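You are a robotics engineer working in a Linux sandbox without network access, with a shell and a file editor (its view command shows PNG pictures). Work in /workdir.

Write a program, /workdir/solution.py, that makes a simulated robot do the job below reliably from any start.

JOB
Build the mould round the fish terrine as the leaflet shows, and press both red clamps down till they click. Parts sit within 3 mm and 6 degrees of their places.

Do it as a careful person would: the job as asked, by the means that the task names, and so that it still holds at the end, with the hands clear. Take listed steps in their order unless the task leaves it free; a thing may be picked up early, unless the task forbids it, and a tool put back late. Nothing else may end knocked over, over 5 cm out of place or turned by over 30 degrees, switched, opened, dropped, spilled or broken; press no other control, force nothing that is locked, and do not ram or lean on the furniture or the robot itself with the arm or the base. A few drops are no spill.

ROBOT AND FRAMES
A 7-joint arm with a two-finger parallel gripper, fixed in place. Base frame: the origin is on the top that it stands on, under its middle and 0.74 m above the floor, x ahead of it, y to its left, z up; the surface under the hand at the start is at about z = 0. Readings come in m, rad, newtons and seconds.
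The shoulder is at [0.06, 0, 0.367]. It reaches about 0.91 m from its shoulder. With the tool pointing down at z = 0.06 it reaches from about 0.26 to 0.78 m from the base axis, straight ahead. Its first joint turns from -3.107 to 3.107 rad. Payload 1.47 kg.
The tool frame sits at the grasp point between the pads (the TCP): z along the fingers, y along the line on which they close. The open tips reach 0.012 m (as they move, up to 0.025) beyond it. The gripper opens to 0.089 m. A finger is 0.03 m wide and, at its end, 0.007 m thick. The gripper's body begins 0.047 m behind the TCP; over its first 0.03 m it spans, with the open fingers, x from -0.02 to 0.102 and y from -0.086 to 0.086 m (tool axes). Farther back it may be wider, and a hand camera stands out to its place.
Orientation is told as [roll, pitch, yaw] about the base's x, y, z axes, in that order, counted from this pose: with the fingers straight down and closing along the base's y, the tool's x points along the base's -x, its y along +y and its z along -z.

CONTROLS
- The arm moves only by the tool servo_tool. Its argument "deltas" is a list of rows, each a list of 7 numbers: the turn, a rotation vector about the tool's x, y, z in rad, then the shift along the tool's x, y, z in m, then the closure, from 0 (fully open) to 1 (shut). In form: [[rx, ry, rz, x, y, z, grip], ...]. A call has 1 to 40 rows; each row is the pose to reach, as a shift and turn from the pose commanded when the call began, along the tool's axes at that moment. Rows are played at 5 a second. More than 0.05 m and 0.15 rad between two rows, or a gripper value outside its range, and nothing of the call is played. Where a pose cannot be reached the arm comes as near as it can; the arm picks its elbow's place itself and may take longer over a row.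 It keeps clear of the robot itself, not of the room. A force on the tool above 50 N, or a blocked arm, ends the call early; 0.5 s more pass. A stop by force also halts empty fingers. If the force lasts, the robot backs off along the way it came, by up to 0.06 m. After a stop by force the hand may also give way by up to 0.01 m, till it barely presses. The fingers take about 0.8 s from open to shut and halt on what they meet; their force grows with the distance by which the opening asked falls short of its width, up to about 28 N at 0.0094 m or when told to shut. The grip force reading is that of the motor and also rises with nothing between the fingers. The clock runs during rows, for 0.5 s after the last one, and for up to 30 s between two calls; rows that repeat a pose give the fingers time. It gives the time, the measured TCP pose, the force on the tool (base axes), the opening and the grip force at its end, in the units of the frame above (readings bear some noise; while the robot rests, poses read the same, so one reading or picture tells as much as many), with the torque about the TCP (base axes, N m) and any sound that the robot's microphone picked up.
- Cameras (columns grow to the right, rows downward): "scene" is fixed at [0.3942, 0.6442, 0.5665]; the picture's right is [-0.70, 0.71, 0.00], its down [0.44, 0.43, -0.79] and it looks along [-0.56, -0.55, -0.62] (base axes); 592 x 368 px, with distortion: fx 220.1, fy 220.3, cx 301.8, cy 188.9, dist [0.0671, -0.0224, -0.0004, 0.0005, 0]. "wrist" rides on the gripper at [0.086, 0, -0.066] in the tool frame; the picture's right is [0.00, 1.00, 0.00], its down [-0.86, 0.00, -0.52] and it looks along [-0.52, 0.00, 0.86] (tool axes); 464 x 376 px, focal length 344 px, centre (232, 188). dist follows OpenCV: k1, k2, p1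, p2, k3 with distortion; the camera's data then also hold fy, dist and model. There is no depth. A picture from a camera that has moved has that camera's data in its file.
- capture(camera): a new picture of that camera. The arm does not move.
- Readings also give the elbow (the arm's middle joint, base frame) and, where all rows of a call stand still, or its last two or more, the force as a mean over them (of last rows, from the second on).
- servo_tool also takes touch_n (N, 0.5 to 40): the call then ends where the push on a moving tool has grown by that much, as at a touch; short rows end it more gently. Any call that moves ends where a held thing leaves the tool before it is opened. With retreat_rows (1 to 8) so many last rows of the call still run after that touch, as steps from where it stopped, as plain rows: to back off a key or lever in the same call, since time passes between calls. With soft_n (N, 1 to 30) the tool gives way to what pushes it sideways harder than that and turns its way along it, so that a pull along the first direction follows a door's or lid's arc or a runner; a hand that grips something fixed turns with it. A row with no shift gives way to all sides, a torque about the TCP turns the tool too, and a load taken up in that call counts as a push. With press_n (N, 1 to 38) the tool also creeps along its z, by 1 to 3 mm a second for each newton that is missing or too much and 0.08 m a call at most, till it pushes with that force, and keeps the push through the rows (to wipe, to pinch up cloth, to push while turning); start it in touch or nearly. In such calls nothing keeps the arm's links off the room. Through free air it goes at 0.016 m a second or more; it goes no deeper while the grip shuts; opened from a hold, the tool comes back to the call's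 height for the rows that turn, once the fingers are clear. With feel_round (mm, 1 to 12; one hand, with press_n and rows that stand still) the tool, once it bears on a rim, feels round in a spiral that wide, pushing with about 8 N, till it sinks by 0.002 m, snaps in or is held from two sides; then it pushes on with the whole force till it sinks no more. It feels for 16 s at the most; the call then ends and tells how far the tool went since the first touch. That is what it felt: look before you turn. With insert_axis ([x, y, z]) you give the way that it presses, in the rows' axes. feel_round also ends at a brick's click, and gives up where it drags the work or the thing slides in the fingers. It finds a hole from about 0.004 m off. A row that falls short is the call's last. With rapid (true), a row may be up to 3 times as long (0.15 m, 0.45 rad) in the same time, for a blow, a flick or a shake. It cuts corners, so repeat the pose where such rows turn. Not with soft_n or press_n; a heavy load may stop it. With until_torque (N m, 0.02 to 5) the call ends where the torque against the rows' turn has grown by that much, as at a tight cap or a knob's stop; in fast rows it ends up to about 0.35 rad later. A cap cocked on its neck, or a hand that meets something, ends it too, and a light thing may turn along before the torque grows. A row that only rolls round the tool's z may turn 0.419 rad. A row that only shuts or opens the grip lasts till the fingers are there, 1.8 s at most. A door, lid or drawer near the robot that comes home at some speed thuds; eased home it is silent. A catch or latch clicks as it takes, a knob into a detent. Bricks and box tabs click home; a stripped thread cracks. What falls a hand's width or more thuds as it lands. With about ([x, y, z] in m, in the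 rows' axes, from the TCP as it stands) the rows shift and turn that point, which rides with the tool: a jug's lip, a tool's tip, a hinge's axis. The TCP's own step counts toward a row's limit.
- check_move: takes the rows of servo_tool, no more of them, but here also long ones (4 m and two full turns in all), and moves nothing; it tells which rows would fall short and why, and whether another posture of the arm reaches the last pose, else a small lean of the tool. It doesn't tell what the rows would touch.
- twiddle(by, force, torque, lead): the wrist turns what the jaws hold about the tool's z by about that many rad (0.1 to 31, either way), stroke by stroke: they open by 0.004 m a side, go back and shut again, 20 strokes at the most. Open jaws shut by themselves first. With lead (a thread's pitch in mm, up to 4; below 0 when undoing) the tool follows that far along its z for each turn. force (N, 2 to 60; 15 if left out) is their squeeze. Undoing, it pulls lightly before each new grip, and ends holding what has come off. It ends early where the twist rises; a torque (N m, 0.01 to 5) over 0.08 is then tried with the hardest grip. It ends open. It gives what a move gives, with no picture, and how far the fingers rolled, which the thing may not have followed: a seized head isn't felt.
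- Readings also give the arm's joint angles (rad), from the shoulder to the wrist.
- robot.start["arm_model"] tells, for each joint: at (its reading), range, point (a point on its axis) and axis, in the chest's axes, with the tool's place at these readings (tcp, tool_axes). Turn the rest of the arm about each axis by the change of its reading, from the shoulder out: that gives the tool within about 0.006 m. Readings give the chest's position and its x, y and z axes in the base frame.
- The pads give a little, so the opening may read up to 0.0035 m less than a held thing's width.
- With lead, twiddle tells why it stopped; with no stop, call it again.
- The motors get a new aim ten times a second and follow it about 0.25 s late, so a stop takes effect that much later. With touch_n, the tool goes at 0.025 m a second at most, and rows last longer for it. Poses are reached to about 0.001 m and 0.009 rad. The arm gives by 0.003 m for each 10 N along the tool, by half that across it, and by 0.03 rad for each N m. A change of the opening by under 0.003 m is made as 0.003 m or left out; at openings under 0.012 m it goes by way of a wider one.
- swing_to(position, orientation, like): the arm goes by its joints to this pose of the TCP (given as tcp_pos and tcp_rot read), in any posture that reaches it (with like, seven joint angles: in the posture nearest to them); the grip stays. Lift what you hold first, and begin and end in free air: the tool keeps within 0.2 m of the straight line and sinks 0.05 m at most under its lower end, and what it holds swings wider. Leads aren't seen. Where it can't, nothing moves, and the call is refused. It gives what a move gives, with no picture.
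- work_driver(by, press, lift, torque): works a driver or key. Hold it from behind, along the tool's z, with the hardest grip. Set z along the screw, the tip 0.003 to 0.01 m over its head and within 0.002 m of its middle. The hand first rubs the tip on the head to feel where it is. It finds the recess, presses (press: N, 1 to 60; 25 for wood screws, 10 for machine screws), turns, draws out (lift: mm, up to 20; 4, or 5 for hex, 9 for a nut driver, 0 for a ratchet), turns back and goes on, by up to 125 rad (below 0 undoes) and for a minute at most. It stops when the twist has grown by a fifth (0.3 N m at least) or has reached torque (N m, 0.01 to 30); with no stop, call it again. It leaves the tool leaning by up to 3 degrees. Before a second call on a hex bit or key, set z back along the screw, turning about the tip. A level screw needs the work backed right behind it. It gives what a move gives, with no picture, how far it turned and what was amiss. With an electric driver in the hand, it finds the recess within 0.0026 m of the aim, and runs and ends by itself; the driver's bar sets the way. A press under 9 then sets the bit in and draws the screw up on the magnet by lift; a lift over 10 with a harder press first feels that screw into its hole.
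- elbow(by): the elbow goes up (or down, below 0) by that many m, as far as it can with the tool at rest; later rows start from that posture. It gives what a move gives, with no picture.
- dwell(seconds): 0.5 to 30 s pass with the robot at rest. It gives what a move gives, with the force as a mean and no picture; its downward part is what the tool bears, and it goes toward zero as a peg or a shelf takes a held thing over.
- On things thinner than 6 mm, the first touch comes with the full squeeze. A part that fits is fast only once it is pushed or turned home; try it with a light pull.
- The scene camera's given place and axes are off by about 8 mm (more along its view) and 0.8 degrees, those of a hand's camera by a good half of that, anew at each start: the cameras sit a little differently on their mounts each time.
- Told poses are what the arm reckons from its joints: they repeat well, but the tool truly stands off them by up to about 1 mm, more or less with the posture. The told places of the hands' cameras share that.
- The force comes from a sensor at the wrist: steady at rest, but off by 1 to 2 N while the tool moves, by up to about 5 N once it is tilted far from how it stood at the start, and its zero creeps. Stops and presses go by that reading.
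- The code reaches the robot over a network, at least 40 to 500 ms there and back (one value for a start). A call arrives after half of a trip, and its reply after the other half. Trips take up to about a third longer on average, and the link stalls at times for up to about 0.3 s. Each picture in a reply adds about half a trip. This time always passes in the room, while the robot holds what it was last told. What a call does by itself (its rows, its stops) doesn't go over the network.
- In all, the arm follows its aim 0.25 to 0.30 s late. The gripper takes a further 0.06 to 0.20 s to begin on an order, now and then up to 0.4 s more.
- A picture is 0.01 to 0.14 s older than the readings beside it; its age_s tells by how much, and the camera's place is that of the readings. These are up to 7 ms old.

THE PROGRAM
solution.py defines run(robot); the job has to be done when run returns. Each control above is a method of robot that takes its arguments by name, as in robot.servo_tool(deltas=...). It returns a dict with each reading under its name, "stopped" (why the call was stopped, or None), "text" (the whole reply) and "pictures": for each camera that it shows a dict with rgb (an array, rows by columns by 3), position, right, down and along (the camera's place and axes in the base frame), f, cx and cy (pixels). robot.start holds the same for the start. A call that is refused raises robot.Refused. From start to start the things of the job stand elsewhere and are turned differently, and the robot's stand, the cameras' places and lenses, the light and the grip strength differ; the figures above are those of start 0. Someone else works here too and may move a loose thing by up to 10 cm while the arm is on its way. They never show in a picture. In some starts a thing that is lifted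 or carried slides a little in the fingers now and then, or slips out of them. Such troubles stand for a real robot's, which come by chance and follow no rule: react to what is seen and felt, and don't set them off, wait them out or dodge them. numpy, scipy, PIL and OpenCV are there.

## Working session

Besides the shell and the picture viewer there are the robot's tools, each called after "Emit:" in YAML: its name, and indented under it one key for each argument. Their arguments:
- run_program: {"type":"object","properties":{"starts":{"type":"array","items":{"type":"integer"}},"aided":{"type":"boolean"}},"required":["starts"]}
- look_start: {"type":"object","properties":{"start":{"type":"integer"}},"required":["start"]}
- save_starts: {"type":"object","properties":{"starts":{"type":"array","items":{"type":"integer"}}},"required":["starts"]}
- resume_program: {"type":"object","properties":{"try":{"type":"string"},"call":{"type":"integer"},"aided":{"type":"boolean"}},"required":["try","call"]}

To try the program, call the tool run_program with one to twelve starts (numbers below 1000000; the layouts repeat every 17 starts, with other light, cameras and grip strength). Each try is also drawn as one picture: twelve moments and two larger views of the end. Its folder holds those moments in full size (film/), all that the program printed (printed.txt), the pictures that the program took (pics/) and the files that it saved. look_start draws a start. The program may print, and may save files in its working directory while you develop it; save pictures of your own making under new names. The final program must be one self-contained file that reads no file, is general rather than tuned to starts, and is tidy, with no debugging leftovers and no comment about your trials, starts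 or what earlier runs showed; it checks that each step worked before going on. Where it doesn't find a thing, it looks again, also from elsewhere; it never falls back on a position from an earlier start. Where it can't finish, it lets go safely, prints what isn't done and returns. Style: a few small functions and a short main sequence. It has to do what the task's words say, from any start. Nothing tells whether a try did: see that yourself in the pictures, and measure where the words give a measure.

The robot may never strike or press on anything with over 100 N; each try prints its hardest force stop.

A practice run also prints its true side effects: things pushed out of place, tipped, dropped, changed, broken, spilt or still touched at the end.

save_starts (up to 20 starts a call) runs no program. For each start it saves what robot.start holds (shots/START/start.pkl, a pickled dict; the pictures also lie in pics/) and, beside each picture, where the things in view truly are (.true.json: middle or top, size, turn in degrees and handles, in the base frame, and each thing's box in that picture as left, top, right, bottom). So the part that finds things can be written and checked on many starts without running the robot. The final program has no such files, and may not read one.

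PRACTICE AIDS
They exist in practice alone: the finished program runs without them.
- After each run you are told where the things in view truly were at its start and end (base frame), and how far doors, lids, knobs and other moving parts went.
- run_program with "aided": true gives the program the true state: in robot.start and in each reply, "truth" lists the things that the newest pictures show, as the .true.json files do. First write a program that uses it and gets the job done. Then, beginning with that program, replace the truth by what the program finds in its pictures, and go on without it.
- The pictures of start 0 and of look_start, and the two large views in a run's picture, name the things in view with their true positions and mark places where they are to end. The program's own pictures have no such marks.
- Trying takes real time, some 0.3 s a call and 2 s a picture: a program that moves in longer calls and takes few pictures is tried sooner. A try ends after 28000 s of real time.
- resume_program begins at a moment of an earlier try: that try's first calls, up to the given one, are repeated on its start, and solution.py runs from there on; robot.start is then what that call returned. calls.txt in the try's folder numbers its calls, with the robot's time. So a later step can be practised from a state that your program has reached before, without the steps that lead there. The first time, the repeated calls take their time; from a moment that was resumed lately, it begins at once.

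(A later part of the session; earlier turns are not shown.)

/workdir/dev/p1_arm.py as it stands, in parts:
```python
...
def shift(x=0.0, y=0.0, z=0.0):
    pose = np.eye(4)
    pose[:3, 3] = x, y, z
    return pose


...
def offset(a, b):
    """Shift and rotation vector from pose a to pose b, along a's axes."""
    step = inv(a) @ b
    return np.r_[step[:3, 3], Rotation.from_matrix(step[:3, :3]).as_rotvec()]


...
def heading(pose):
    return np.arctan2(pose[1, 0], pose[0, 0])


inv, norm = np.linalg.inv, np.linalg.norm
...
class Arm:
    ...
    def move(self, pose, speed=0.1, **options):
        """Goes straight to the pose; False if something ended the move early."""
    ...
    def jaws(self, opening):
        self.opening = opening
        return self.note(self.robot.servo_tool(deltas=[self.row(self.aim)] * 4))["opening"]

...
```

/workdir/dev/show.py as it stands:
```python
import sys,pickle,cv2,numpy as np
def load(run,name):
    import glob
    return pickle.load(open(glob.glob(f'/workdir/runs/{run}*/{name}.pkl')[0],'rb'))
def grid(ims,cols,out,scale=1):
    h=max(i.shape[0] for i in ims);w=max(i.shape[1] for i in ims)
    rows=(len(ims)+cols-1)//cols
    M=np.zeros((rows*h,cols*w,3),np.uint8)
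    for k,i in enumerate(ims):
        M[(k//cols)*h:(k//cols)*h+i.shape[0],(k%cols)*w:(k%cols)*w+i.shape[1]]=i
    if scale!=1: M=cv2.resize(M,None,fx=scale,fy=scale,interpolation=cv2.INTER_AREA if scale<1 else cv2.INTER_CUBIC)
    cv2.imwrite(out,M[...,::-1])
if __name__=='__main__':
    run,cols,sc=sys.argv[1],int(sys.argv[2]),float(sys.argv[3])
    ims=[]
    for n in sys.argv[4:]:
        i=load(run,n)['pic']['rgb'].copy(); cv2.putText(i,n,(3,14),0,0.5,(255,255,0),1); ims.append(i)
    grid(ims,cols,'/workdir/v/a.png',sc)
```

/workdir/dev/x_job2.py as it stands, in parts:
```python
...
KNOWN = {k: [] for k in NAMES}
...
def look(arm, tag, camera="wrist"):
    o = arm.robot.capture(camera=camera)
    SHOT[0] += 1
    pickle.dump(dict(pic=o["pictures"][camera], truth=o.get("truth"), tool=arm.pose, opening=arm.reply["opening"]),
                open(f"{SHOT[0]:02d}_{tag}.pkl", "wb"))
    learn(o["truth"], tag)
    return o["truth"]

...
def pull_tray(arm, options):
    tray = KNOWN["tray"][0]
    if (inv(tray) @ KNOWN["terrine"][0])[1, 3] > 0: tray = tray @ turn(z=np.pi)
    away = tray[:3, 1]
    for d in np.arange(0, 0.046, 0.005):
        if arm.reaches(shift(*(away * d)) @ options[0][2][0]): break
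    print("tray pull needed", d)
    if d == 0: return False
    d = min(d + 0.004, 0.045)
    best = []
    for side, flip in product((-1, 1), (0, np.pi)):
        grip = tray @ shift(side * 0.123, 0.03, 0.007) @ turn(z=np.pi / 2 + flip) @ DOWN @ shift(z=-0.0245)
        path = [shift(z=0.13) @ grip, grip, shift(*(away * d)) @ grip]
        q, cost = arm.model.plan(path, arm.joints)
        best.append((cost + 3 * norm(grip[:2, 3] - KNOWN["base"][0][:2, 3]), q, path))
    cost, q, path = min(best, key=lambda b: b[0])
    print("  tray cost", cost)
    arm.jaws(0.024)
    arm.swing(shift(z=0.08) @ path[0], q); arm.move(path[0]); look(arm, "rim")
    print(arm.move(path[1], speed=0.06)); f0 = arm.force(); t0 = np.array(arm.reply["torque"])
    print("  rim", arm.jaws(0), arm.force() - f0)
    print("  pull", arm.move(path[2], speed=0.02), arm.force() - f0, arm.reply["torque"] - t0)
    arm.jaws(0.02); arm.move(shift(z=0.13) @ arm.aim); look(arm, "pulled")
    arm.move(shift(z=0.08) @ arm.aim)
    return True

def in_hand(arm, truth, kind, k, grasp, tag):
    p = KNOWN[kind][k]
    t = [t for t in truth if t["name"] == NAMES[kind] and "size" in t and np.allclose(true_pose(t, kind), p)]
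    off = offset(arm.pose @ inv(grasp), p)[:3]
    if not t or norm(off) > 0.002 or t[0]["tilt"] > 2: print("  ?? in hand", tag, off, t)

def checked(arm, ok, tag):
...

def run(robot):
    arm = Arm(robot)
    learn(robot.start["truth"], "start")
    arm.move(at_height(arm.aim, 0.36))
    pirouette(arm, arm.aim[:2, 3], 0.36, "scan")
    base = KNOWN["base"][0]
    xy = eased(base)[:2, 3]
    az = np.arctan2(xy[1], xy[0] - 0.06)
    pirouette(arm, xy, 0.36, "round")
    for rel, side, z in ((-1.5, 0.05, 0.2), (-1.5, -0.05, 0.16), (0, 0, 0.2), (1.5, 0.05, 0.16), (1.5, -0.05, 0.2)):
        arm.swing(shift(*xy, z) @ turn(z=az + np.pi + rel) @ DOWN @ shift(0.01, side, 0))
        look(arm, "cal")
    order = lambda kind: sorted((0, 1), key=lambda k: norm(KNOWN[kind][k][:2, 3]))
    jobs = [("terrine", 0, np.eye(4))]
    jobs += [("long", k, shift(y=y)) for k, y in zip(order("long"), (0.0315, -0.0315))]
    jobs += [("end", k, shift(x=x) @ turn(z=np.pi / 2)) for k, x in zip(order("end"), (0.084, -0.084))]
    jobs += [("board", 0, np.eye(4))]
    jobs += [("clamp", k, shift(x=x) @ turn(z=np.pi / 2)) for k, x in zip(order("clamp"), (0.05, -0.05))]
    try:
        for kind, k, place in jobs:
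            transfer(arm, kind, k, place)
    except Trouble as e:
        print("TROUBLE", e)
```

```bash
cd /workdir; for s in 3 6; do head -22 runs/015_start$s/printed.txt | cut -c1-260; echo; done
```

```text
tray pull needed 0.04
  tray cost 0.6887335312590059
True
  rim 0.0033 [-0.5  0.5  1. ]
  pull True [-3.4 -0.6 -0.2] [-0.01 -0.47 -0.36]
  !! MOVED pulled terrine 0 [0.172 0.107 0.004] -89.0 -> {'name': 'fish terrine', 'centre': [0.215, 0.108, 0.029], 'size': [0.157, 0.053, 0.05], 'yaw': -90.0, 'tilt': 0, 'foot_top_z': [0.004, 0.054]}
  !! MOVED pulled board 0 [0.248 0.108 0.004] -89.0 -> {'name': 'pressing board', 'centre': [0.291, 0.109, 0.022], 'size': [0.16, 0.055, 0.036], 'yaw': -90.0, 'tilt': 0, 'foot_top_z': [0.004, 0.04]}
  !! MOVED pulled clamp 1 [0.361  0.109  0.0045] 91.0 -> {'name': 'bridge clamp', 'centre': [0.351, 0.109, 0.051], 'size': [0.014, 0.122, 0.093], 'yaw': 0.0, 'tilt': 6, 'foot_top_z': [0.003, 0.098]}
  !! MOVED pulled clamp 1 [0.351  0.109  0.0045] 90.0 -> {'name': 'bridge clamp', 'centre': [0.403, 0.109, 0.051], 'size': [0.014, 0.122, 0.093], 'yaw': 0.0, 'tilt': 6, 'foot_top_z': [0.003, 0.098]}
  !! MOVED pulled tray 0 [0.26  0.108 0.   ] -89.0 -> {'name': 'terrine tray', 'centre': [0.303, 0.109, 0.009], 'size': [0.25, 0.27, 0.018], 'yaw': -90.0, 'tilt': 0, 'foot_top_z': [0.0, 0.018]}
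  !! MOVED pulled leaflet 0 [0.527  0.288  0.0005] -90.0 -> {'name': 'terrine mould leaflet', 'centre': [0.533, 0.289, 0.133], 'size': [0.42, 0.193, 0.265], 'yaw': -89.0, 'tilt': 0, 'foot_top_z': [0.0, 0.265]}
terrine cost 1.59 lean 0 q [ 1.6352  0.3298 -1.2043  2.3727 -2.6571 -0.7064  1.6397]
  !! MOVED terrine_hover clamp 0 [0.309  0.109  0.0045] 91.0 -> {'name': 'bridge clamp', 'centre': [0.351, 0.109, 0.051], 'size': [0.014, 0.122, 0.093], 'yaw': 0.0, 'tilt': 6, 'foot_top_z': [0.003, 0.098]}
  shut 0.0522 6.3 [0.5 0.5 0. ]
  lifted [ 0.2  0.1 -4.5] [-0.03  0.04  0.01] 0.0522
  down False above seat -0.0001 [0.1 0.1 1.1] 0.0522
  placed [-0.      0.     -0.      0.      0.      3.1416] [0]
long cost 0.95 lean 0 q [ 1.3475  0.5607 -0.1025  1.6275  0.0666  0.9568 -0.1567]
  shut 0.0041 26.0 [-0.4  0.   0. ]
  lifted [-0.1  0.1 -1.7] [-0.02 -0.02  0.  ] 0.0041
  down False above seat 0.0101 [ 0.1 -0.1  0.2] 0.0041
  placed [ 0.001  -0.0006  0.      0.      0.      3.1416] [0, 0]

tray pull needed 0.02
  tray cost 0.7283293099587554
True
  rim 0.0031 [-0.6  1.3  0.1]
  pull True [-0.4  2.1  0.6] [ 0.07  0.06 -0.23]
  !! MOVED pulled terrine 0 [ 0.158 -0.156  0.004] -133.0 -> {'name': 'fish terrine', 'centre': [0.175, -0.172, 0.029], 'size': [0.157, 0.053, 0.05], 'yaw': -134.0, 'tilt': 0, 'foot_top_z': [0.004, 0.054]}
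  !! MOVED pulled board 0 [ 0.213 -0.208  0.004] -133.0 -> {'name': 'pressing board', 'centre': [0.23, -0.225, 0.022], 'size': [0.16, 0.055, 0.036], 'yaw': -134.0, 'tilt': 0, 'foot_top_z': [0.004, 0.04]}
  !! MOVED pulled clamp 0 [ 0.257  -0.251   0.0045] 47.0 -> {'name': 'bridge clamp', 'centre': [0.273, -0.266, 0.051], 'size': [0.014, 0.122, 0.093], 'yaw': -43.0, 'tilt': 6, 'foot_top_z': [0.003, 0.098]}
  !! MOVED pulled clamp 1 [ 0.295  -0.286   0.0045] 47.0 -> {'name': 'bridge clamp', 'centre': [0.311, -0.302, 0.051], 'size': [0.014, 0.122, 0.093], 'yaw': -43.0, 'tilt': 6, 'foot_top_z': [0.003, 0.098]}
  !! MOVED pulled tray 0 [ 0.221 -0.216  0.   ] -133.0 -> {'name': 'terrine tray', 'centre': [0.239, -0.233, 0.009], 'size': [0.25, 0.27, 0.018], 'yaw': -133.0, 'tilt': 0, 'foot_top_z': [0.0, 0.018]}
terrine cost 2.13 lean -0.3 q [-1.1425 -0.199  -0.0142  2.7279  0.3995  0.7702  0.872 ]
  shut 0.0524 4.6 [ 0.6 -0.8  0.3]
  lifted [ 0.  -0.1 -3.8] [-0.02  0.01  0.01] 0.0524
  ?? in hand over [-0.0002 -0.0002 -0.014 ] [{'name': 'fish terrine', 'centre': [0.384, -0.005, 0.136], 'size': [0.157, 0.053, 0.05], 'yaw': -13.0, 'tilt': 1, 'foot_top_z': [0.111, 0.162]}]
  ?? in hand near [-0.0009 -0.     -0.0119] [{'name': 'fish terrine', 'centre': [0.383, -0.005, 0.051], 'size': [0.157, 0.053, 0.05], 'yaw': -13.0, 'tilt': 0, 'foot_top_z': [0.026, 0.076]}]
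  down False above seat 0.0103 [ 0.  -0.2  0.1] 0.0524
  placed [-0.001  -0.0002 -0.      0.      0.      0.    ] [0]
long cost 0.65 lean 0 q [ 0.1453  0.4491  0.155   1.8078 -0.0863  0.8913 -0.5157]
  shut 0.0041 26.2 [0.3 0.  0.1]
  lifted [ 0.5 -0.1 -1.3] [0.02 0.06 0.01] 0.0041
  down True above seat 0.0041 [ 0.1 -0.4  0.1] 0.0041
  placed [-0.0002  0.0003  0.      0.      0.      3.1416] [0, 0]
```

```bash
cd /workdir; python - <<'E'
s=open('dev/x_job2.py').read()
s=s.replace('''    off = offset(arm.pose @ inv(grasp), p)[:3]
    if not t or norm(off) > 0.002 or t[0]["tilt"] > 2: print("  ?? in hand", tag, off, t)''','''    off = offset(arm.pose @ inv(grasp), p)[:3]
    dy = (np.degrees(heading(grasp @ inv(arm.pose) @ p)) + 90) % 180 - 90
    if not t or norm(off) > 0.0025 or t[0]["tilt"] > 2 or abs(dy) > 1.2: print("  ?? in hand", kind, tag, off, round(dy, 1), t and (t[0]["tilt"], t[0]["foot_top_z"]))''')
s=s.replace('''    arm.jaws(0.02); arm.move(shift(z=0.13) @ arm.aim); look(arm, "pulled")''','''    for kind in ("terrine", "board", "clamp", "tray"): KNOWN[kind] = [shift(*(away * d)) @ p for p in KNOWN[kind]]
    arm.jaws(0.02); arm.move(shift(z=0.13) @ arm.aim); look(arm, "pulled")''')
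s=s.replace('''def run(robot):
''','''import builtins
LOG = []
def print(*a):
    line = " ".join(map(str, a)); LOG.append(line)
    open("log.txt", "w").write("\\n".join(LOG))
    if "!!" in line or "??" in line or "TROUBLE" in line: builtins.print(line[:230])

def run(robot):
''')
open('dev/x_job2.py','w').write(s)
E
cat dev/p1_arm.py dev/x_job2.py > solution.py
```

```text
(no output)
```

Emit:
run_program:
  starts: [0,1,2,4,5,7,9,10,12,13,14,15]
  aided: true

```text
start 0: the program ran to its end; ended at 440 s after 237 calls; force stops 0; side effects: none; picture: runs/016_start0/film.png
truly, at the start (base frame, m): mould base middle [0.338, -0.028, 0.016], turned -141.0 degrees; long side plate middle [0.549, 0.131, 0.037], turned -135.0 degrees; end plate middle [0.538, 0.223, 0.037], turned -135.0 degrees; long side plate middle [0.6, 0.08, 0.037], turned -135.0 degrees; end plate middle [0.457, 0.141, 0.037], turned -135.0 degrees; fish terrine middle [0.124, -0.194, 0.029], turned -135.0 degrees; pressing board middle [0.178, -0.248, 0.022], turned -135.0 degrees; bridge clamp middle [0.221, -0.292, 0.051], turned -45.0 degrees; bridge clamp middle [0.258, -0.328, 0.051], turned -45.0 degrees; terrine tray middle [0.186, -0.257, 0.009], turned -135.0 degrees; terrine mould leaflet middle [0.549, -0.272, 0.133], turned -135.0 degrees
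truly, at the end (base frame, m): mould base middle [0.338, -0.028, 0.016], turned -141.0 degrees; long side plate middle [0.358, -0.052, 0.049], turned -141.0 degrees; end plate middle [0.404, 0.025, 0.049], turned 129.0 degrees; long side plate middle [0.319, -0.003, 0.049], turned -141.0 degrees; end plate middle [0.272, -0.08, 0.049], turned 129.0 degrees; fish terrine middle [0.338, -0.028, 0.051], turned -141.0 degrees; pressing board middle [0.339, -0.027, 0.094], turned -141.0 degrees; bridge clamp middle [0.299, -0.059, 0.063], turned 39.0 degrees; bridge clamp middle [0.377, 0.003, 0.063], turned 39.0 degrees; plate drainer middle [0.549, 0.131, 0.01], turned -135.0 degrees; terrine mould leaflet middle [0.549, -0.272, 0.133], turned -135.0 degrees; terrine tray middle [0.185, -0.256, 0.009], turned -135.0 degrees

start 1: the program ran to its end; ended at 380 s after 243 calls; force stops 0; side effects: none; picture: runs/016_start1/film.png
truly, at the start (base frame, m): mould base middle [0.396, -0.205, 0.016], turned -94.0 degrees; long side plate middle [0.654, -0.333, 0.037], turned 174.0 degrees; end plate middle [0.72, -0.268, 0.037], turned 174.0 degrees; long side plate middle [0.646, -0.404, 0.037], turned 174.0 degrees; end plate middle [0.604, -0.255, 0.037], turned 174.0 degrees; fish terrine middle [0.15, -0.225, 0.029], turned 180.0 degrees; pressing board middle [0.15, -0.301, 0.022], turned 180.0 degrees; bridge clamp middle [0.15, -0.363, 0.051], turned -90.0 degrees; bridge clamp middle [0.15, -0.415, 0.051], turned -90.0 degrees; terrine tray middle [0.15, -0.313, 0.009], turned 180.0 degrees; terrine mould leaflet middle [0.413, -0.584, 0.133], turned 179.0 degrees
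truly, at the end (base frame, m): mould base middle [0.396, -0.205, 0.016], turned -94.0 degrees; long side plate middle [0.427, -0.207, 0.049], turned 86.0 degrees; end plate middle [0.403, -0.121, 0.049], turned 176.0 degrees; long side plate middle [0.365, -0.203, 0.049], turned -94.0 degrees; end plate middle [0.39, -0.289, 0.049], turned 176.0 degrees; fish terrine middle [0.396, -0.205, 0.051], turned -94.0 degrees; pressing board middle [0.396, -0.206, 0.094], turned -94.0 degrees; bridge clamp middle [0.392, -0.255, 0.063], turned -94.0 degrees; bridge clamp middle [0.4, -0.155, 0.063], turned -94.0 degrees; terrine tray middle [0.15, -0.313, 0.009], turned 180.0 degrees; plate drainer middle [0.654, -0.333, 0.01], turned 174.0 degrees; terrine mould leaflet middle [0.413, -0.584, 0.133], turned 179.0 degrees
  !! MOVED board_low board 0 [ 0.15  -0.301  0.004] 180.0 -> {'name': 'pressing board', 'centre': [0.149, -0.23, 0.022], 'size': [0.16, 0.055, 0.036], 'yaw': -179.0, 'tilt': 0, 'foot_top_z': [0.004, 0.04]}

start 2: the program ran to its end; ended at 367 s after 237 calls; force stops 0; side effects: none; picture: runs/016_start2/film.png
truly, at the start (base frame, m): mould base middle [0.433, -0.172, 0.016], turned 174.0 degrees; long side plate middle [0.69, -0.293, 0.037], turned 180.0 degrees; end plate middle [0.748, -0.221, 0.037], turned 180.0 degrees; long side plate middle [0.69, -0.365, 0.037], turned 180.0 degrees; end plate middle [0.632, -0.221, 0.037], turned 180.0 degrees; fish terrine middle [0.156, -0.221, 0.029], turned -179.0 degrees; pressing board middle [0.157, -0.297, 0.022], turned -179.0 degrees; bridge clamp middle [0.158, -0.358, 0.051], turned -89.0 degrees; bridge clamp middle [0.159, -0.41, 0.051], turned -89.0 degrees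; terrine tray middle [0.157, -0.309, 0.009], turned -179.0 degrees
truly, at the end (base frame, m): mould base middle [0.433, -0.172, 0.016], turned 174.0 degrees; long side plate middle [0.43, -0.203, 0.049], turned 174.0 degrees; end plate middle [0.517, -0.181, 0.049], turned -96.0 degrees; long side plate middle [0.436, -0.141, 0.049], turned 174.0 degrees; end plate middle [0.349, -0.164, 0.049], turned 84.0 degrees; fish terrine middle [0.432, -0.172, 0.051], turned 174.0 degrees; pressing board middle [0.434, -0.172, 0.094], turned 174.0 degrees; bridge clamp middle [0.383, -0.167, 0.063], turned -6.0 degrees; bridge clamp middle [0.483, -0.178, 0.063], turned -6.0 degrees; plate drainer middle [0.69, -0.293, 0.01], turned 180.0 degrees; terrine mould leaflet middle [0.477, -0.568, 0.133], turned 179.0 degrees; terrine tray middle [0.157, -0.309, 0.009], turned -179.0 degrees

start 4: the program ran to its end; ended at 100 s after 67 calls; force stops 0; side effects: none; picture: runs/016_start4/film.png
truly, at the start (base frame, m): mould base middle [0.41, 0.077, 0.016], turned 119.0 degrees; long side plate middle [0.619, 0.218, 0.037], turned -134.0 degrees; end plate middle [0.607, 0.31, 0.037], turned -134.0 degrees; long side plate middle [0.67, 0.168, 0.037], turned -134.0 degrees; end plate middle [0.526, 0.226, 0.037], turned -134.0 degrees; fish terrine middle [0.194, -0.053, 0.029], turned -135.0 degrees; pressing board middle [0.248, -0.107, 0.022], turned -135.0 degrees; bridge clamp middle [0.292, -0.15, 0.051], turned -45.0 degrees; bridge clamp middle [0.328, -0.187, 0.051], turned -45.0 degrees; terrine mould leaflet middle [0.658, -0.084, 0.133], turned -134.0 degrees; terrine tray middle [0.257, -0.115, 0.009], turned -135.0 degrees
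truly, at the end (base frame, m): mould base middle [0.41, 0.077, 0.016], turned 119.0 degrees; long side plate middle [0.616, 0.215, 0.037], turned -134.0 degrees; end plate middle [0.607, 0.31, 0.037], turned -134.0 degrees; long side plate middle [0.67, 0.168, 0.037], turned -134.0 degrees; end plate middle [0.526, 0.226, 0.037], turned -134.0 degrees; fish terrine middle [0.409, 0.079, 0.051], turned -61.0 degrees; pressing board middle [0.248, -0.107, 0.022], turned -135.0 degrees; bridge clamp middle [0.295, -0.153, 0.051], turned -45.0 degrees; bridge clamp middle [0.328, -0.187, 0.051], turned -45.0 degrees; plate drainer middle [0.619, 0.218, 0.01], turned -134.0 degrees; terrine mould leaflet middle [0.658, -0.084, 0.133], turned -134.0 degrees; napkin middle [0.814, 0.517, 0.016], its own corners [[0.85, 0.498, 0.001], [0.847, 0.424, 0.015], [0.684, 0.404, 0.001], [0.819, 0.659, 0.001]], 37% lying open
  ?? in hand terrine lifted [-0.006   0.0007 -0.011 ] -0.2 (15, [0.094, 0.183])
  !! MOVED terrine_over clamp 0 [ 0.292  -0.15    0.0045] 45.0 -> {'name': 'bridge clamp', 'centre': [0.295, -0.153, 0.051], 'size': [0.014, 0.122, 0.093], 'yaw': -45.0, 'tilt': 2, 'foot_top_z': [0.004, 0.097]}
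  ?? in hand terrine over [-0.0055  0.0006 -0.011 ] -0.0 (15, [0.094, 0.184])
  ?? in hand terrine near [-0.0013 -0.0001 -0.0118] 0.1 (0, [0.026, 0.076])
  !! STOP lift stopped in row 5: the held thing left the tool; the commanded pose is now the measured one None [0.6195 0.2184 0.1207] 0.0
TROUBLE lift

start 5: the program ran to its end; ended at 389 s after 237 calls; force stops 0; side effects: none; picture: runs/016_start5/film.png
truly, at the start (base frame, m): mould base middle [0.334, 0.003, 0.016], turned -29.0 degrees; long side plate middle [0.562, 0.117, 0.037], turned -135.0 degrees; end plate middle [0.551, 0.209, 0.037], turned -135.0 degrees; long side plate middle [0.613, 0.066, 0.037], turned -135.0 degrees; end plate middle [0.47, 0.126, 0.037], turned -135.0 degrees; fish terrine middle [0.145, -0.175, 0.029], turned -136.0 degrees; pressing board middle [0.198, -0.23, 0.022], turned -136.0 degrees; bridge clamp middle [0.241, -0.274, 0.051], turned -46.0 degrees; bridge clamp middle [0.278, -0.311, 0.051], turned -46.0 degrees; terrine mould leaflet middle [0.521, -0.282, 0.133], turned -135.0 degrees; terrine tray middle [0.207, -0.238, 0.009], turned -136.0 degrees; plate drainer middle [0.562, 0.117, 0.01], turned -135.0 degrees
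truly, at the end (base frame, m): mould base middle [0.334, 0.003, 0.016], turned -29.0 degrees; long side plate middle [0.349, 0.03, 0.049], turned 151.0 degrees; end plate middle [0.261, 0.043, 0.049], turned -119.0 degrees; long side plate middle [0.319, -0.024, 0.049], turned 151.0 degrees; end plate middle [0.408, -0.037, 0.049], turned -119.0 degrees; pressing board middle [0.334, 0.003, 0.094], turned -29.0 degrees; bridge clamp middle [0.378, -0.021, 0.063], turned -29.0 degrees; bridge clamp middle [0.291, 0.028, 0.063], turned -29.0 degrees; terrine tray middle [0.206, -0.237, 0.009], turned -136.0 degrees; plate drainer middle [0.562, 0.117, 0.01], turned -135.0 degrees; terrine mould leaflet middle [0.521, -0.282, 0.133], turned -135.0 degrees

start 7: the program ran to its end; ended at 341 s after 237 calls; force stops 0; side effects: none; picture: runs/016_start7/film.png
truly, at the start (base frame, m): mould base middle [0.307, -0.319, 0.016], turned -82.0 degrees; long side plate middle [0.564, -0.294, 0.037], turned 176.0 degrees; end plate middle [0.627, -0.226, 0.037], turned 176.0 degrees; long side plate middle [0.559, -0.365, 0.037], turned 176.0 degrees; end plate middle [0.512, -0.217, 0.037], turned 176.0 degrees; fish terrine middle [0.05, -0.225, 0.029], turned 180.0 degrees; pressing board middle [0.05, -0.301, 0.022], turned 180.0 degrees; bridge clamp middle [0.05, -0.363, 0.051], turned -90.0 degrees; bridge clamp middle [0.05, -0.415, 0.051], turned -90.0 degrees; plate drainer middle [0.564, -0.294, 0.01], turned 176.0 degrees
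truly, at the end (base frame, m): mould base middle [0.307, -0.319, 0.016], turned -82.0 degrees; long side plate middle [0.338, -0.315, 0.049], turned 98.0 degrees; end plate middle [0.296, -0.236, 0.049], turned -172.0 degrees; long side plate middle [0.276, -0.323, 0.049], turned 98.0 degrees; end plate middle [0.319, -0.402, 0.049], turned -172.0 degrees; fish terrine middle [0.307, -0.319, 0.051], turned -82.0 degrees; pressing board middle [0.307, -0.319, 0.094], turned -82.0 degrees; bridge clamp middle [0.314, -0.368, 0.063], turned -82.0 degrees; bridge clamp middle [0.3, -0.269, 0.063], turned -82.0 degrees; terrine mould leaflet middle [0.296, -0.574, 0.133], turned 179.0 degrees; terrine tray middle [0.05, -0.313, 0.009], turned 180.0 degrees; plate drainer middle [0.564, -0.294, 0.01], turned 176.0 degrees

start 9: the program ran to its end; ended at 387 s after 237 calls; force stops 0; side effects: none; picture: runs/016_start9/film.png
truly, at the start (base frame, m): mould base middle [0.217, 0.41, 0.016], turned -172.0 degrees; long side plate middle [0.321, 0.667, 0.037], turned -92.0 degrees; end plate middle [0.251, 0.728, 0.037], turned -92.0 degrees; long side plate middle [0.392, 0.665, 0.037], turned -92.0 degrees; end plate middle [0.246, 0.612, 0.037], turned -92.0 degrees; fish terrine middle [0.22, 0.172, 0.029], turned -90.0 degrees; pressing board middle [0.296, 0.172, 0.022], turned -90.0 degrees; bridge clamp middle [0.358, 0.172, 0.051], turned 0.0 degrees; bridge clamp middle [0.41, 0.172, 0.051], turned 0.0 degrees
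truly, at the end (base frame, m): mould base middle [0.217, 0.41, 0.016], turned -172.0 degrees; long side plate middle [0.221, 0.379, 0.049], turned -172.0 degrees; end plate middle [0.3, 0.421, 0.049], turned -82.0 degrees; long side plate middle [0.212, 0.441, 0.049], turned 8.0 degrees; end plate middle [0.133, 0.398, 0.049], turned -82.0 degrees; pressing board middle [0.217, 0.411, 0.094], turned 8.0 degrees; bridge clamp middle [0.167, 0.403, 0.063], turned 8.0 degrees; bridge clamp middle [0.266, 0.417, 0.063], turned 8.0 degrees; terrine tray middle [0.308, 0.172, 0.009], turned -90.0 degrees; terrine mould leaflet middle [0.575, 0.394, 0.133], turned -91.0 degrees; plate drainer middle [0.32, 0.667, 0.01], turned -92.0 degrees

start 10: the program ran to its end; ended at 257 s after 167 calls; force stops 0; side effects: none; picture: runs/016_start10/film.png
truly, at the start (base frame, m): mould base middle [0.447, 0.158, 0.016], turned -43.0 degrees; long side plate middle [0.696, 0.254, 0.037], turned -130.0 degrees; end plate middle [0.678, 0.345, 0.037], turned -130.0 degrees; long side plate middle [0.751, 0.207, 0.037], turned -130.0 degrees; end plate middle [0.603, 0.256, 0.037], turned -130.0 degrees; fish terrine middle [0.259, -0.057, 0.029], turned -133.0 degrees; pressing board middle [0.314, -0.109, 0.022], turned -133.0 degrees; bridge clamp middle [0.359, -0.151, 0.051], turned -43.0 degrees; bridge clamp middle [0.397, -0.187, 0.051], turned -43.0 degrees
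truly, at the end (base frame, m): mould base middle [0.447, 0.158, 0.016], turned -43.0 degrees; long side plate middle [0.469, 0.181, 0.049], turned -43.0 degrees; end plate middle [0.386, 0.216, 0.049], turned -133.0 degrees; long side plate middle [0.426, 0.136, 0.049], turned -43.0 degrees; end plate middle [0.508, 0.1, 0.049], turned -133.0 degrees; fish terrine middle [0.447, 0.159, 0.051], turned -43.0 degrees; pressing board middle [0.315, -0.11, 0.022], turned -134.0 degrees; bridge clamp middle [0.359, -0.151, 0.051], turned -43.0 degrees; bridge clamp middle [0.397, -0.186, 0.051], turned -43.0 degrees; terrine tray middle [0.323, -0.117, 0.009], turned -133.0 degrees; terrine mould leaflet middle [0.687, -0.109, 0.133], turned -135.0 degrees
  !! STOP lift stopped in row 5: the held thing left the tool; the commanded pose is now the measured one None [ 0.3143 -0.1092  0.0799] 0.0
TROUBLE lift

start 12: the program ran to its end; ended at 336 s after 237 calls; force stops 0; side effects: none; picture: runs/016_start12/film.png
truly, at the start (base frame, m): mould base middle [0.367, -0.309, 0.016], turned 95.0 degrees; long side plate middle [0.667, -0.292, 0.037], turned -174.0 degrees; end plate middle [0.718, -0.215, 0.037], turned -174.0 degrees; long side plate middle [0.674, -0.364, 0.037], turned -174.0 degrees; end plate middle [0.602, -0.226, 0.037], turned -174.0 degrees; fish terrine middle [0.15, -0.225, 0.029], turned 180.0 degrees; pressing board middle [0.15, -0.301, 0.022], turned 180.0 degrees; bridge clamp middle [0.15, -0.363, 0.051], turned -90.0 degrees; bridge clamp middle [0.15, -0.415, 0.051], turned -90.0 degrees; terrine tray middle [0.15, -0.313, 0.009], turned 180.0 degrees
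truly, at the end (base frame, m): mould base middle [0.367, -0.309, 0.016], turned 95.0 degrees; long side plate middle [0.336, -0.312, 0.049], turned 95.0 degrees; end plate middle [0.374, -0.393, 0.049], turned -175.0 degrees; long side plate middle [0.398, -0.306, 0.049], turned 95.0 degrees; end plate middle [0.36, -0.225, 0.049], turned -175.0 degrees; fish terrine middle [0.368, -0.309, 0.051], turned -85.0 degrees; pressing board middle [0.368, -0.309, 0.094], turned -85.0 degrees; bridge clamp middle [0.363, -0.259, 0.063], turned -85.0 degrees; bridge clamp middle [0.371, -0.359, 0.063], turned -85.0 degrees; terrine mould leaflet middle [0.536, -0.583, 0.133], turned 179.0 degrees; terrine tray middle [0.15, -0.312, 0.009], turned -180.0 degrees; plate drainer middle [0.667, -0.292, 0.01], turned -174.0 degrees

start 13: the program ran to its end; ended at 373 s after 260 calls; force stops 0; side effects: none; picture: runs/016_start13/film.png
truly, at the start (base frame, m): mould base middle [0.374, 0.042, 0.016], turned 127.0 degrees; long side plate middle [0.592, 0.162, 0.037], turned -136.0 degrees; end plate middle [0.583, 0.254, 0.037], turned -136.0 degrees; long side plate middle [0.642, 0.111, 0.037], turned -136.0 degrees; end plate middle [0.5, 0.173, 0.037], turned -136.0 degrees; fish terrine middle [0.17, -0.142, 0.029], turned -139.0 degrees; pressing board middle [0.22, -0.199, 0.022], turned -139.0 degrees; bridge clamp middle [0.26, -0.246, 0.051], turned -49.0 degrees; bridge clamp middle [0.295, -0.285, 0.051], turned -49.0 degrees; terrine mould leaflet middle [0.591, -0.238, 0.133], turned -135.0 degrees; terrine tray middle [0.228, -0.208, 0.009], turned -139.0 degrees
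truly, at the end (base frame, m): mould base middle [0.374, 0.042, 0.016], turned 127.0 degrees; long side plate middle [0.349, 0.023, 0.049], turned 127.0 degrees; end plate middle [0.425, -0.025, 0.049], turned -143.0 degrees; long side plate middle [0.399, 0.061, 0.049], turned -53.0 degrees; end plate middle [0.323, 0.109, 0.049], turned -143.0 degrees; pressing board middle [0.375, 0.043, 0.094], turned -53.0 degrees; bridge clamp middle [0.343, 0.082, 0.064], turned -53.0 degrees; bridge clamp middle [0.404, 0.002, 0.063], turned -53.0 degrees; terrine mould leaflet middle [0.593, -0.239, 0.133], turned -135.0 degrees; plate drainer middle [0.592, 0.162, 0.01], turned -136.0 degrees; terrine tray middle [0.254, -0.238, 0.009], turned -140.0 degrees
  !! MOVED pulled terrine 0 [ 0.1989 -0.1752  0.004 ] -139.0 -> {'name': 'fish terrine', 'centre': [0.197, -0.171, 0.029], 'size': [0.157, 0.053, 0.05], 'yaw': -140.0, 'tilt': 0, 'foot_top_z': [0.004, 0.054]}
  !! MOVED pulled board 0 [ 0.2489 -0.2322  0.004 ] -139.0 -> {'name': 'pressing board', 'centre': [0.246, -0.229, 0.022], 'size': [0.16, 0.055, 0.036], 'yaw': -140.0, 'tilt': 0, 'foot_top_z': [0.004, 0.04]}
  !! MOVED pulled clamp 0 [ 0.2889 -0.2792  0.0045] 41.0 -> {'name': 'bridge clamp', 'centre': [0.286, -0.275, 0.051], 'size': [0.014, 0.122, 0.093], 'yaw': -50.0, 'tilt': 6, 'foot_top_z': [0.003, 0.098]}
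  !! MOVED pulled clamp 1 [ 0.3239 -0.3182  0.0045] 41.0 -> {'name': 'bridge clamp', 'centre': [0.319, -0.314, 0.051], 'size': [0.014, 0.122, 0.093], 'yaw': -50.0, 'tilt': 6, 'foot_top_z': [0.003, 0.098]}
  !! MOVED pulled tray 0 [ 0.2569 -0.2412  0.    ] -139.0 -> {'name': 'terrine tray', 'centre': [0.254, -0.238, 0.009], 'size': [0.25, 0.27, 0.018], 'yaw': -140.0, 'tilt': 0, 'foot_top_z': [0.0, 0.018]}

start 14: the program ran to its end; ended at 420 s after 237 calls; force stops 0; side effects: none; picture: runs/016_start14/film.png
truly, at the start (base frame, m): mould base middle [0.512, 0.058, 0.016], turned 159.0 degrees; long side plate middle [0.707, 0.261, 0.037], turned -129.0 degrees; end plate middle [0.688, 0.351, 0.037], turned -129.0 degrees; long side plate middle [0.763, 0.215, 0.037], turned -129.0 degrees; end plate middle [0.615, 0.261, 0.037], turned -129.0 degrees; fish terrine middle [0.265, -0.053, 0.029], turned -135.0 degrees; pressing board middle [0.319, -0.107, 0.022], turned -135.0 degrees; bridge clamp middle [0.362, -0.15, 0.051], turned -45.0 degrees; bridge clamp middle [0.399, -0.187, 0.051], turned -45.0 degrees; terrine tray middle [0.327, -0.115, 0.009], turned -135.0 degrees
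truly, at the end (base frame, m): mould base middle [0.512, 0.058, 0.016], turned 159.0 degrees; long side plate middle [0.501, 0.029, 0.049], turned 159.0 degrees; end plate middle [0.591, 0.029, 0.049], turned -110.0 degrees; long side plate middle [0.523, 0.088, 0.049], turned 159.0 degrees; end plate middle [0.433, 0.088, 0.049], turned -111.0 degrees; fish terrine middle [0.512, 0.058, 0.051], turned 159.0 degrees; pressing board middle [0.512, 0.059, 0.094], turned -21.0 degrees; bridge clamp middle [0.466, 0.076, 0.063], turned -21.0 degrees; bridge clamp middle [0.559, 0.041, 0.063], turned -21.0 degrees; terrine mould leaflet middle [0.687, -0.121, 0.133], turned -134.0 degrees; plate drainer middle [0.707, 0.261, 0.01], turned -129.0 degrees; terrine tray middle [0.327, -0.114, 0.009], turned -135.0 degrees

start 15: the program ran to its end; ended at 177 s after 119 calls; force stops 0; side effects: none; picture: runs/016_start15/film.png
truly, at the start (base frame, m): mould base middle [0.287, -0.016, 0.016], turned 126.0 degrees; long side plate middle [0.535, 0.087, 0.037], turned -136.0 degrees; end plate middle [0.528, 0.179, 0.037], turned -136.0 degrees; long side plate middle [0.585, 0.035, 0.037], turned -136.0 degrees; end plate middle [0.444, 0.098, 0.037], turned -136.0 degrees; fish terrine middle [0.13, -0.187, 0.029], turned -135.0 degrees; pressing board middle [0.184, -0.241, 0.022], turned -135.0 degrees; bridge clamp middle [0.227, -0.284, 0.051], turned -45.0 degrees; bridge clamp middle [0.264, -0.321, 0.051], turned -45.0 degrees; terrine mould leaflet middle [0.551, -0.251, 0.133], turned -134.0 degrees; plate drainer middle [0.535, 0.087, 0.01], turned -136.0 degrees; terrine tray middle [0.192, -0.249, 0.009], turned -135.0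 degrees
truly, at the end (base frame, m): mould base middle [0.287, -0.016, 0.016], turned 126.0 degrees; long side plate middle [0.262, -0.035, 0.049], turned 126.0 degrees; end plate middle [0.527, 0.179, 0.037], turned -136.0 degrees; long side plate middle [0.312, 0.002, 0.049], turned 126.0 degrees; end plate middle [0.426, 0.083, 0.042], turned -137.0 degrees; fish terrine middle [0.287, -0.016, 0.051], turned -54.0 degrees; pressing board middle [0.184, -0.241, 0.022], turned -135.0 degrees; bridge clamp middle [0.227, -0.284, 0.051], turned -45.0 degrees; bridge clamp middle [0.264, -0.321, 0.051], turned -45.0 degrees; plate drainer middle [0.535, 0.087, 0.01], turned -136.0 degrees; terrine mould leaflet middle [0.551, -0.251, 0.133], turned -134.0 degrees; napkin middle [0.743, 0.376, 0.016], its own corners [[0.779, 0.357, 0.001], [0.776, 0.282, 0.015], [0.613, 0.262, 0.001], [0.749, 0.518, 0.001]], 37% lying open
  !! STOP rise stopped in row 6: the held thing left the tool; the commanded pose is now the measured one None [0.4492 0.104  0.2061] 0.0
TROUBLE rise
```

```bash
cd /workdir; for s in 4 10 15; do tail -18 runs/016_start$s/log.txt | cut -c1-200 | grep -v "tray\|leaflet\|drainer\|clamp\|base"; echo; done; grep -h "press\|down False" runs/016_start*/log.txt | grep press | tr '\n' ';'; python - <<'E'
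import glob,pickle,sys
sys.path.insert(0,'dev')
from show import grid
ims=[pickle.load(open(f,'rb'))['pic']['rgb'] for s in(4,15) for f in sorted(glob.glob(f'runs/016_start{s}/*stopw*.pkl'))]
ims+=[pickle.load(open(f,'rb'))['pic']['rgb'] for f in sorted(glob.glob(f'runs/016_start4/*terrine_[lno][iev]*.pkl'))]
ims+=[pickle.load(open(f,'rb'))['pic']['rgb'] for f in sorted(glob.glob(f'runs/015_start6/*board_[no]*.pkl'))]
grid(ims,4,'v/a.png',0.75)
E
```

```text
  down False above seat 0.0094 [-0.2  0.1 -0.5] 0.0524
  placed [ 0.0022 -0.0001 -0.     -0.     -0.     -3.1416] [0]
long cost 0.88 lean 0 q [ 0.5677  0.5701 -0.2394  1.628   0.1566  0.9625 -0.528 ]
  shut 0.004 25.9 [-0.2 -0.1  0.2]
  !! STOP lift stopped in row 5: the held thing left the tool; the commanded pose is now the measured one None [0.6195 0.2184 0.1207] 0.0
      long side plate [0.616, 0.215, 0.037] -134.0 0 [0.004, 0.07]
      end plate [0.607, 0.31, 0.037] -134.0 0 [0.004, 0.07]
      long side plate [0.67, 0.168, 0.037] -134.0 0 [0.004, 0.07]
      end plate [0.526, 0.226, 0.037] -134.0 0 [0.004, 0.07]
      fish terrine [0.409, 0.079, 0.051] -61.0 0 [0.026, 0.076]
      pressing board [0.248, -0.107, 0.022] -135.0 0 [0.004, 0.04]
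      napkin [0.814, 0.517, 0.016] None None None
TROUBLE lift

  lifted [ 0.4 -0.3 -0.4] [0.04 0.04 0.  ] 0.004
  down True above seat 0.005 [2.1 1.8 0.6] 0.004
  placed [ 0.0008  0.0002  0.     -0.     -0.     -3.1416] [0, 0]
board cost 0.69 lean 0 q [-0.4351 -0.2476  0.0333  2.8398  0.0155  0.5492  0.3344]
  shut 0.0238 24.9 [0.  0.6 1.2]
  !! STOP lift stopped in row 5: the held thing left the tool; the commanded pose is now the measured one None [ 0.3143 -0.1092  0.0799] 0.0
      long side plate [0.469, 0.181, 0.049] -43.0 0 [0.016, 0.082]
      end plate [0.386, 0.216, 0.049] -133.0 0 [0.016, 0.082]
      long side plate [0.426, 0.136, 0.049] -43.0 0 [0.016, 0.082]
      end plate [0.508, 0.1, 0.049] -133.0 0 [0.016, 0.082]
      fish terrine [0.447, 0.159, 0.051] -43.0 0 [0.026, 0.076]
      pressing board [0.315, -0.11, 0.022] -134.0 0 [0.004, 0.04]
TROUBLE lift

  placed [-0.0001  0.0007  0.      0.      0.      0.    ] [0, 0]
end cost 2.75 lean -0.3 q [ 0.3475  0.1564 -0.022   2.1957 -0.1411  1.0663 -0.3571]
  shut 0.0038 26.3 [-0.3 -0.3  0.1]
  lifted [ 0.1 -0.5 -0.1] [ 0.08  0.   -0.03] 0.0038
  !! STOP rise stopped in row 6: the held thing left the tool; the commanded pose is now the measured one None [0.4492 0.104  0.2061] 0.0
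      long side plate [0.262, -0.035, 0.049] 126.0 0 [0.016, 0.082]
      end plate [0.527, 0.179, 0.037] -136.0 0 [0.004, 0.07]
      long side plate [0.312, 0.002, 0.049] 126.0 0 [0.016, 0.082]
      end plate [0.426, 0.083, 0.042] -137.0 6 [0.004, 0.08]
      fish terrine [0.287, -0.016, 0.051] -54.0 0 [0.026, 0.076]
      pressing board [0.184, -0.241, 0.022] -135.0 0 [0.004, 0.04]
      napkin [0.743, 0.376, 0.016] None None None
TROUBLE rise

  press 0.1138 0.11220000000000001 snap;  press 0.11059999999999999 0.10940000000000001 snap;  !! MOVED board_low board 0 [ 0.15  -0.301  0.004] 180.0 -> {'name': 'pressing board', 'centre': [0.149, -0.23, 0.022], 'size': [0.16, 0.055, 0.036], 'yaw': -179.0, 'tilt': 0, 'foot_top_z': [0.004, 0.04]};  press 0.1108 0.1097 snap;  press 0.1108 0.10940000000000001 snap;      pressing board [0.315, -0.11, 0.022] -134.0 0 [0.004, 0.04];  press 0.1115 0.1102 snap;  press 0.11139999999999999 0.1102 snap;  !! MOVED pulled board 0 [ 0.2489 -0.2322  0.004 ] -139.0 -> {'name': 'pressing board', 'centre': [0.246, -0.229, 0.022], 'size': [0.16, 0.055, 0.036], 'yaw': -140.0, 'tilt': 0, 'foot_top_z': [0.004, 0.04]};  press 0.1128 0.112 ;  press 0.111 0.1095 snap;  press 0.11159999999999999 0.1102 snap;  press 0.11189999999999999 0.11059999999999999 snap;      pressing board [0.184, -0.241, 0.022] -135.0 0 [0.004, 0.04];  press 0.11089999999999998 0.1097 snap;  press 0.1107 0.1092 snap;      pressing board [0.248, -0.107, 0.022] -135.0 0 [0.004, 0.04];  press 0.1108 0.1098 snap;  press 0.11359999999999999 0.1128 snap;  press 0.11089999999999998 0.10959999999999999 snap;  press 0.11089999999999998 0.10959999999999999 snap;  press 0.111 0.1097 snap;  press 0.11089999999999998 0.1097 snap;
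```

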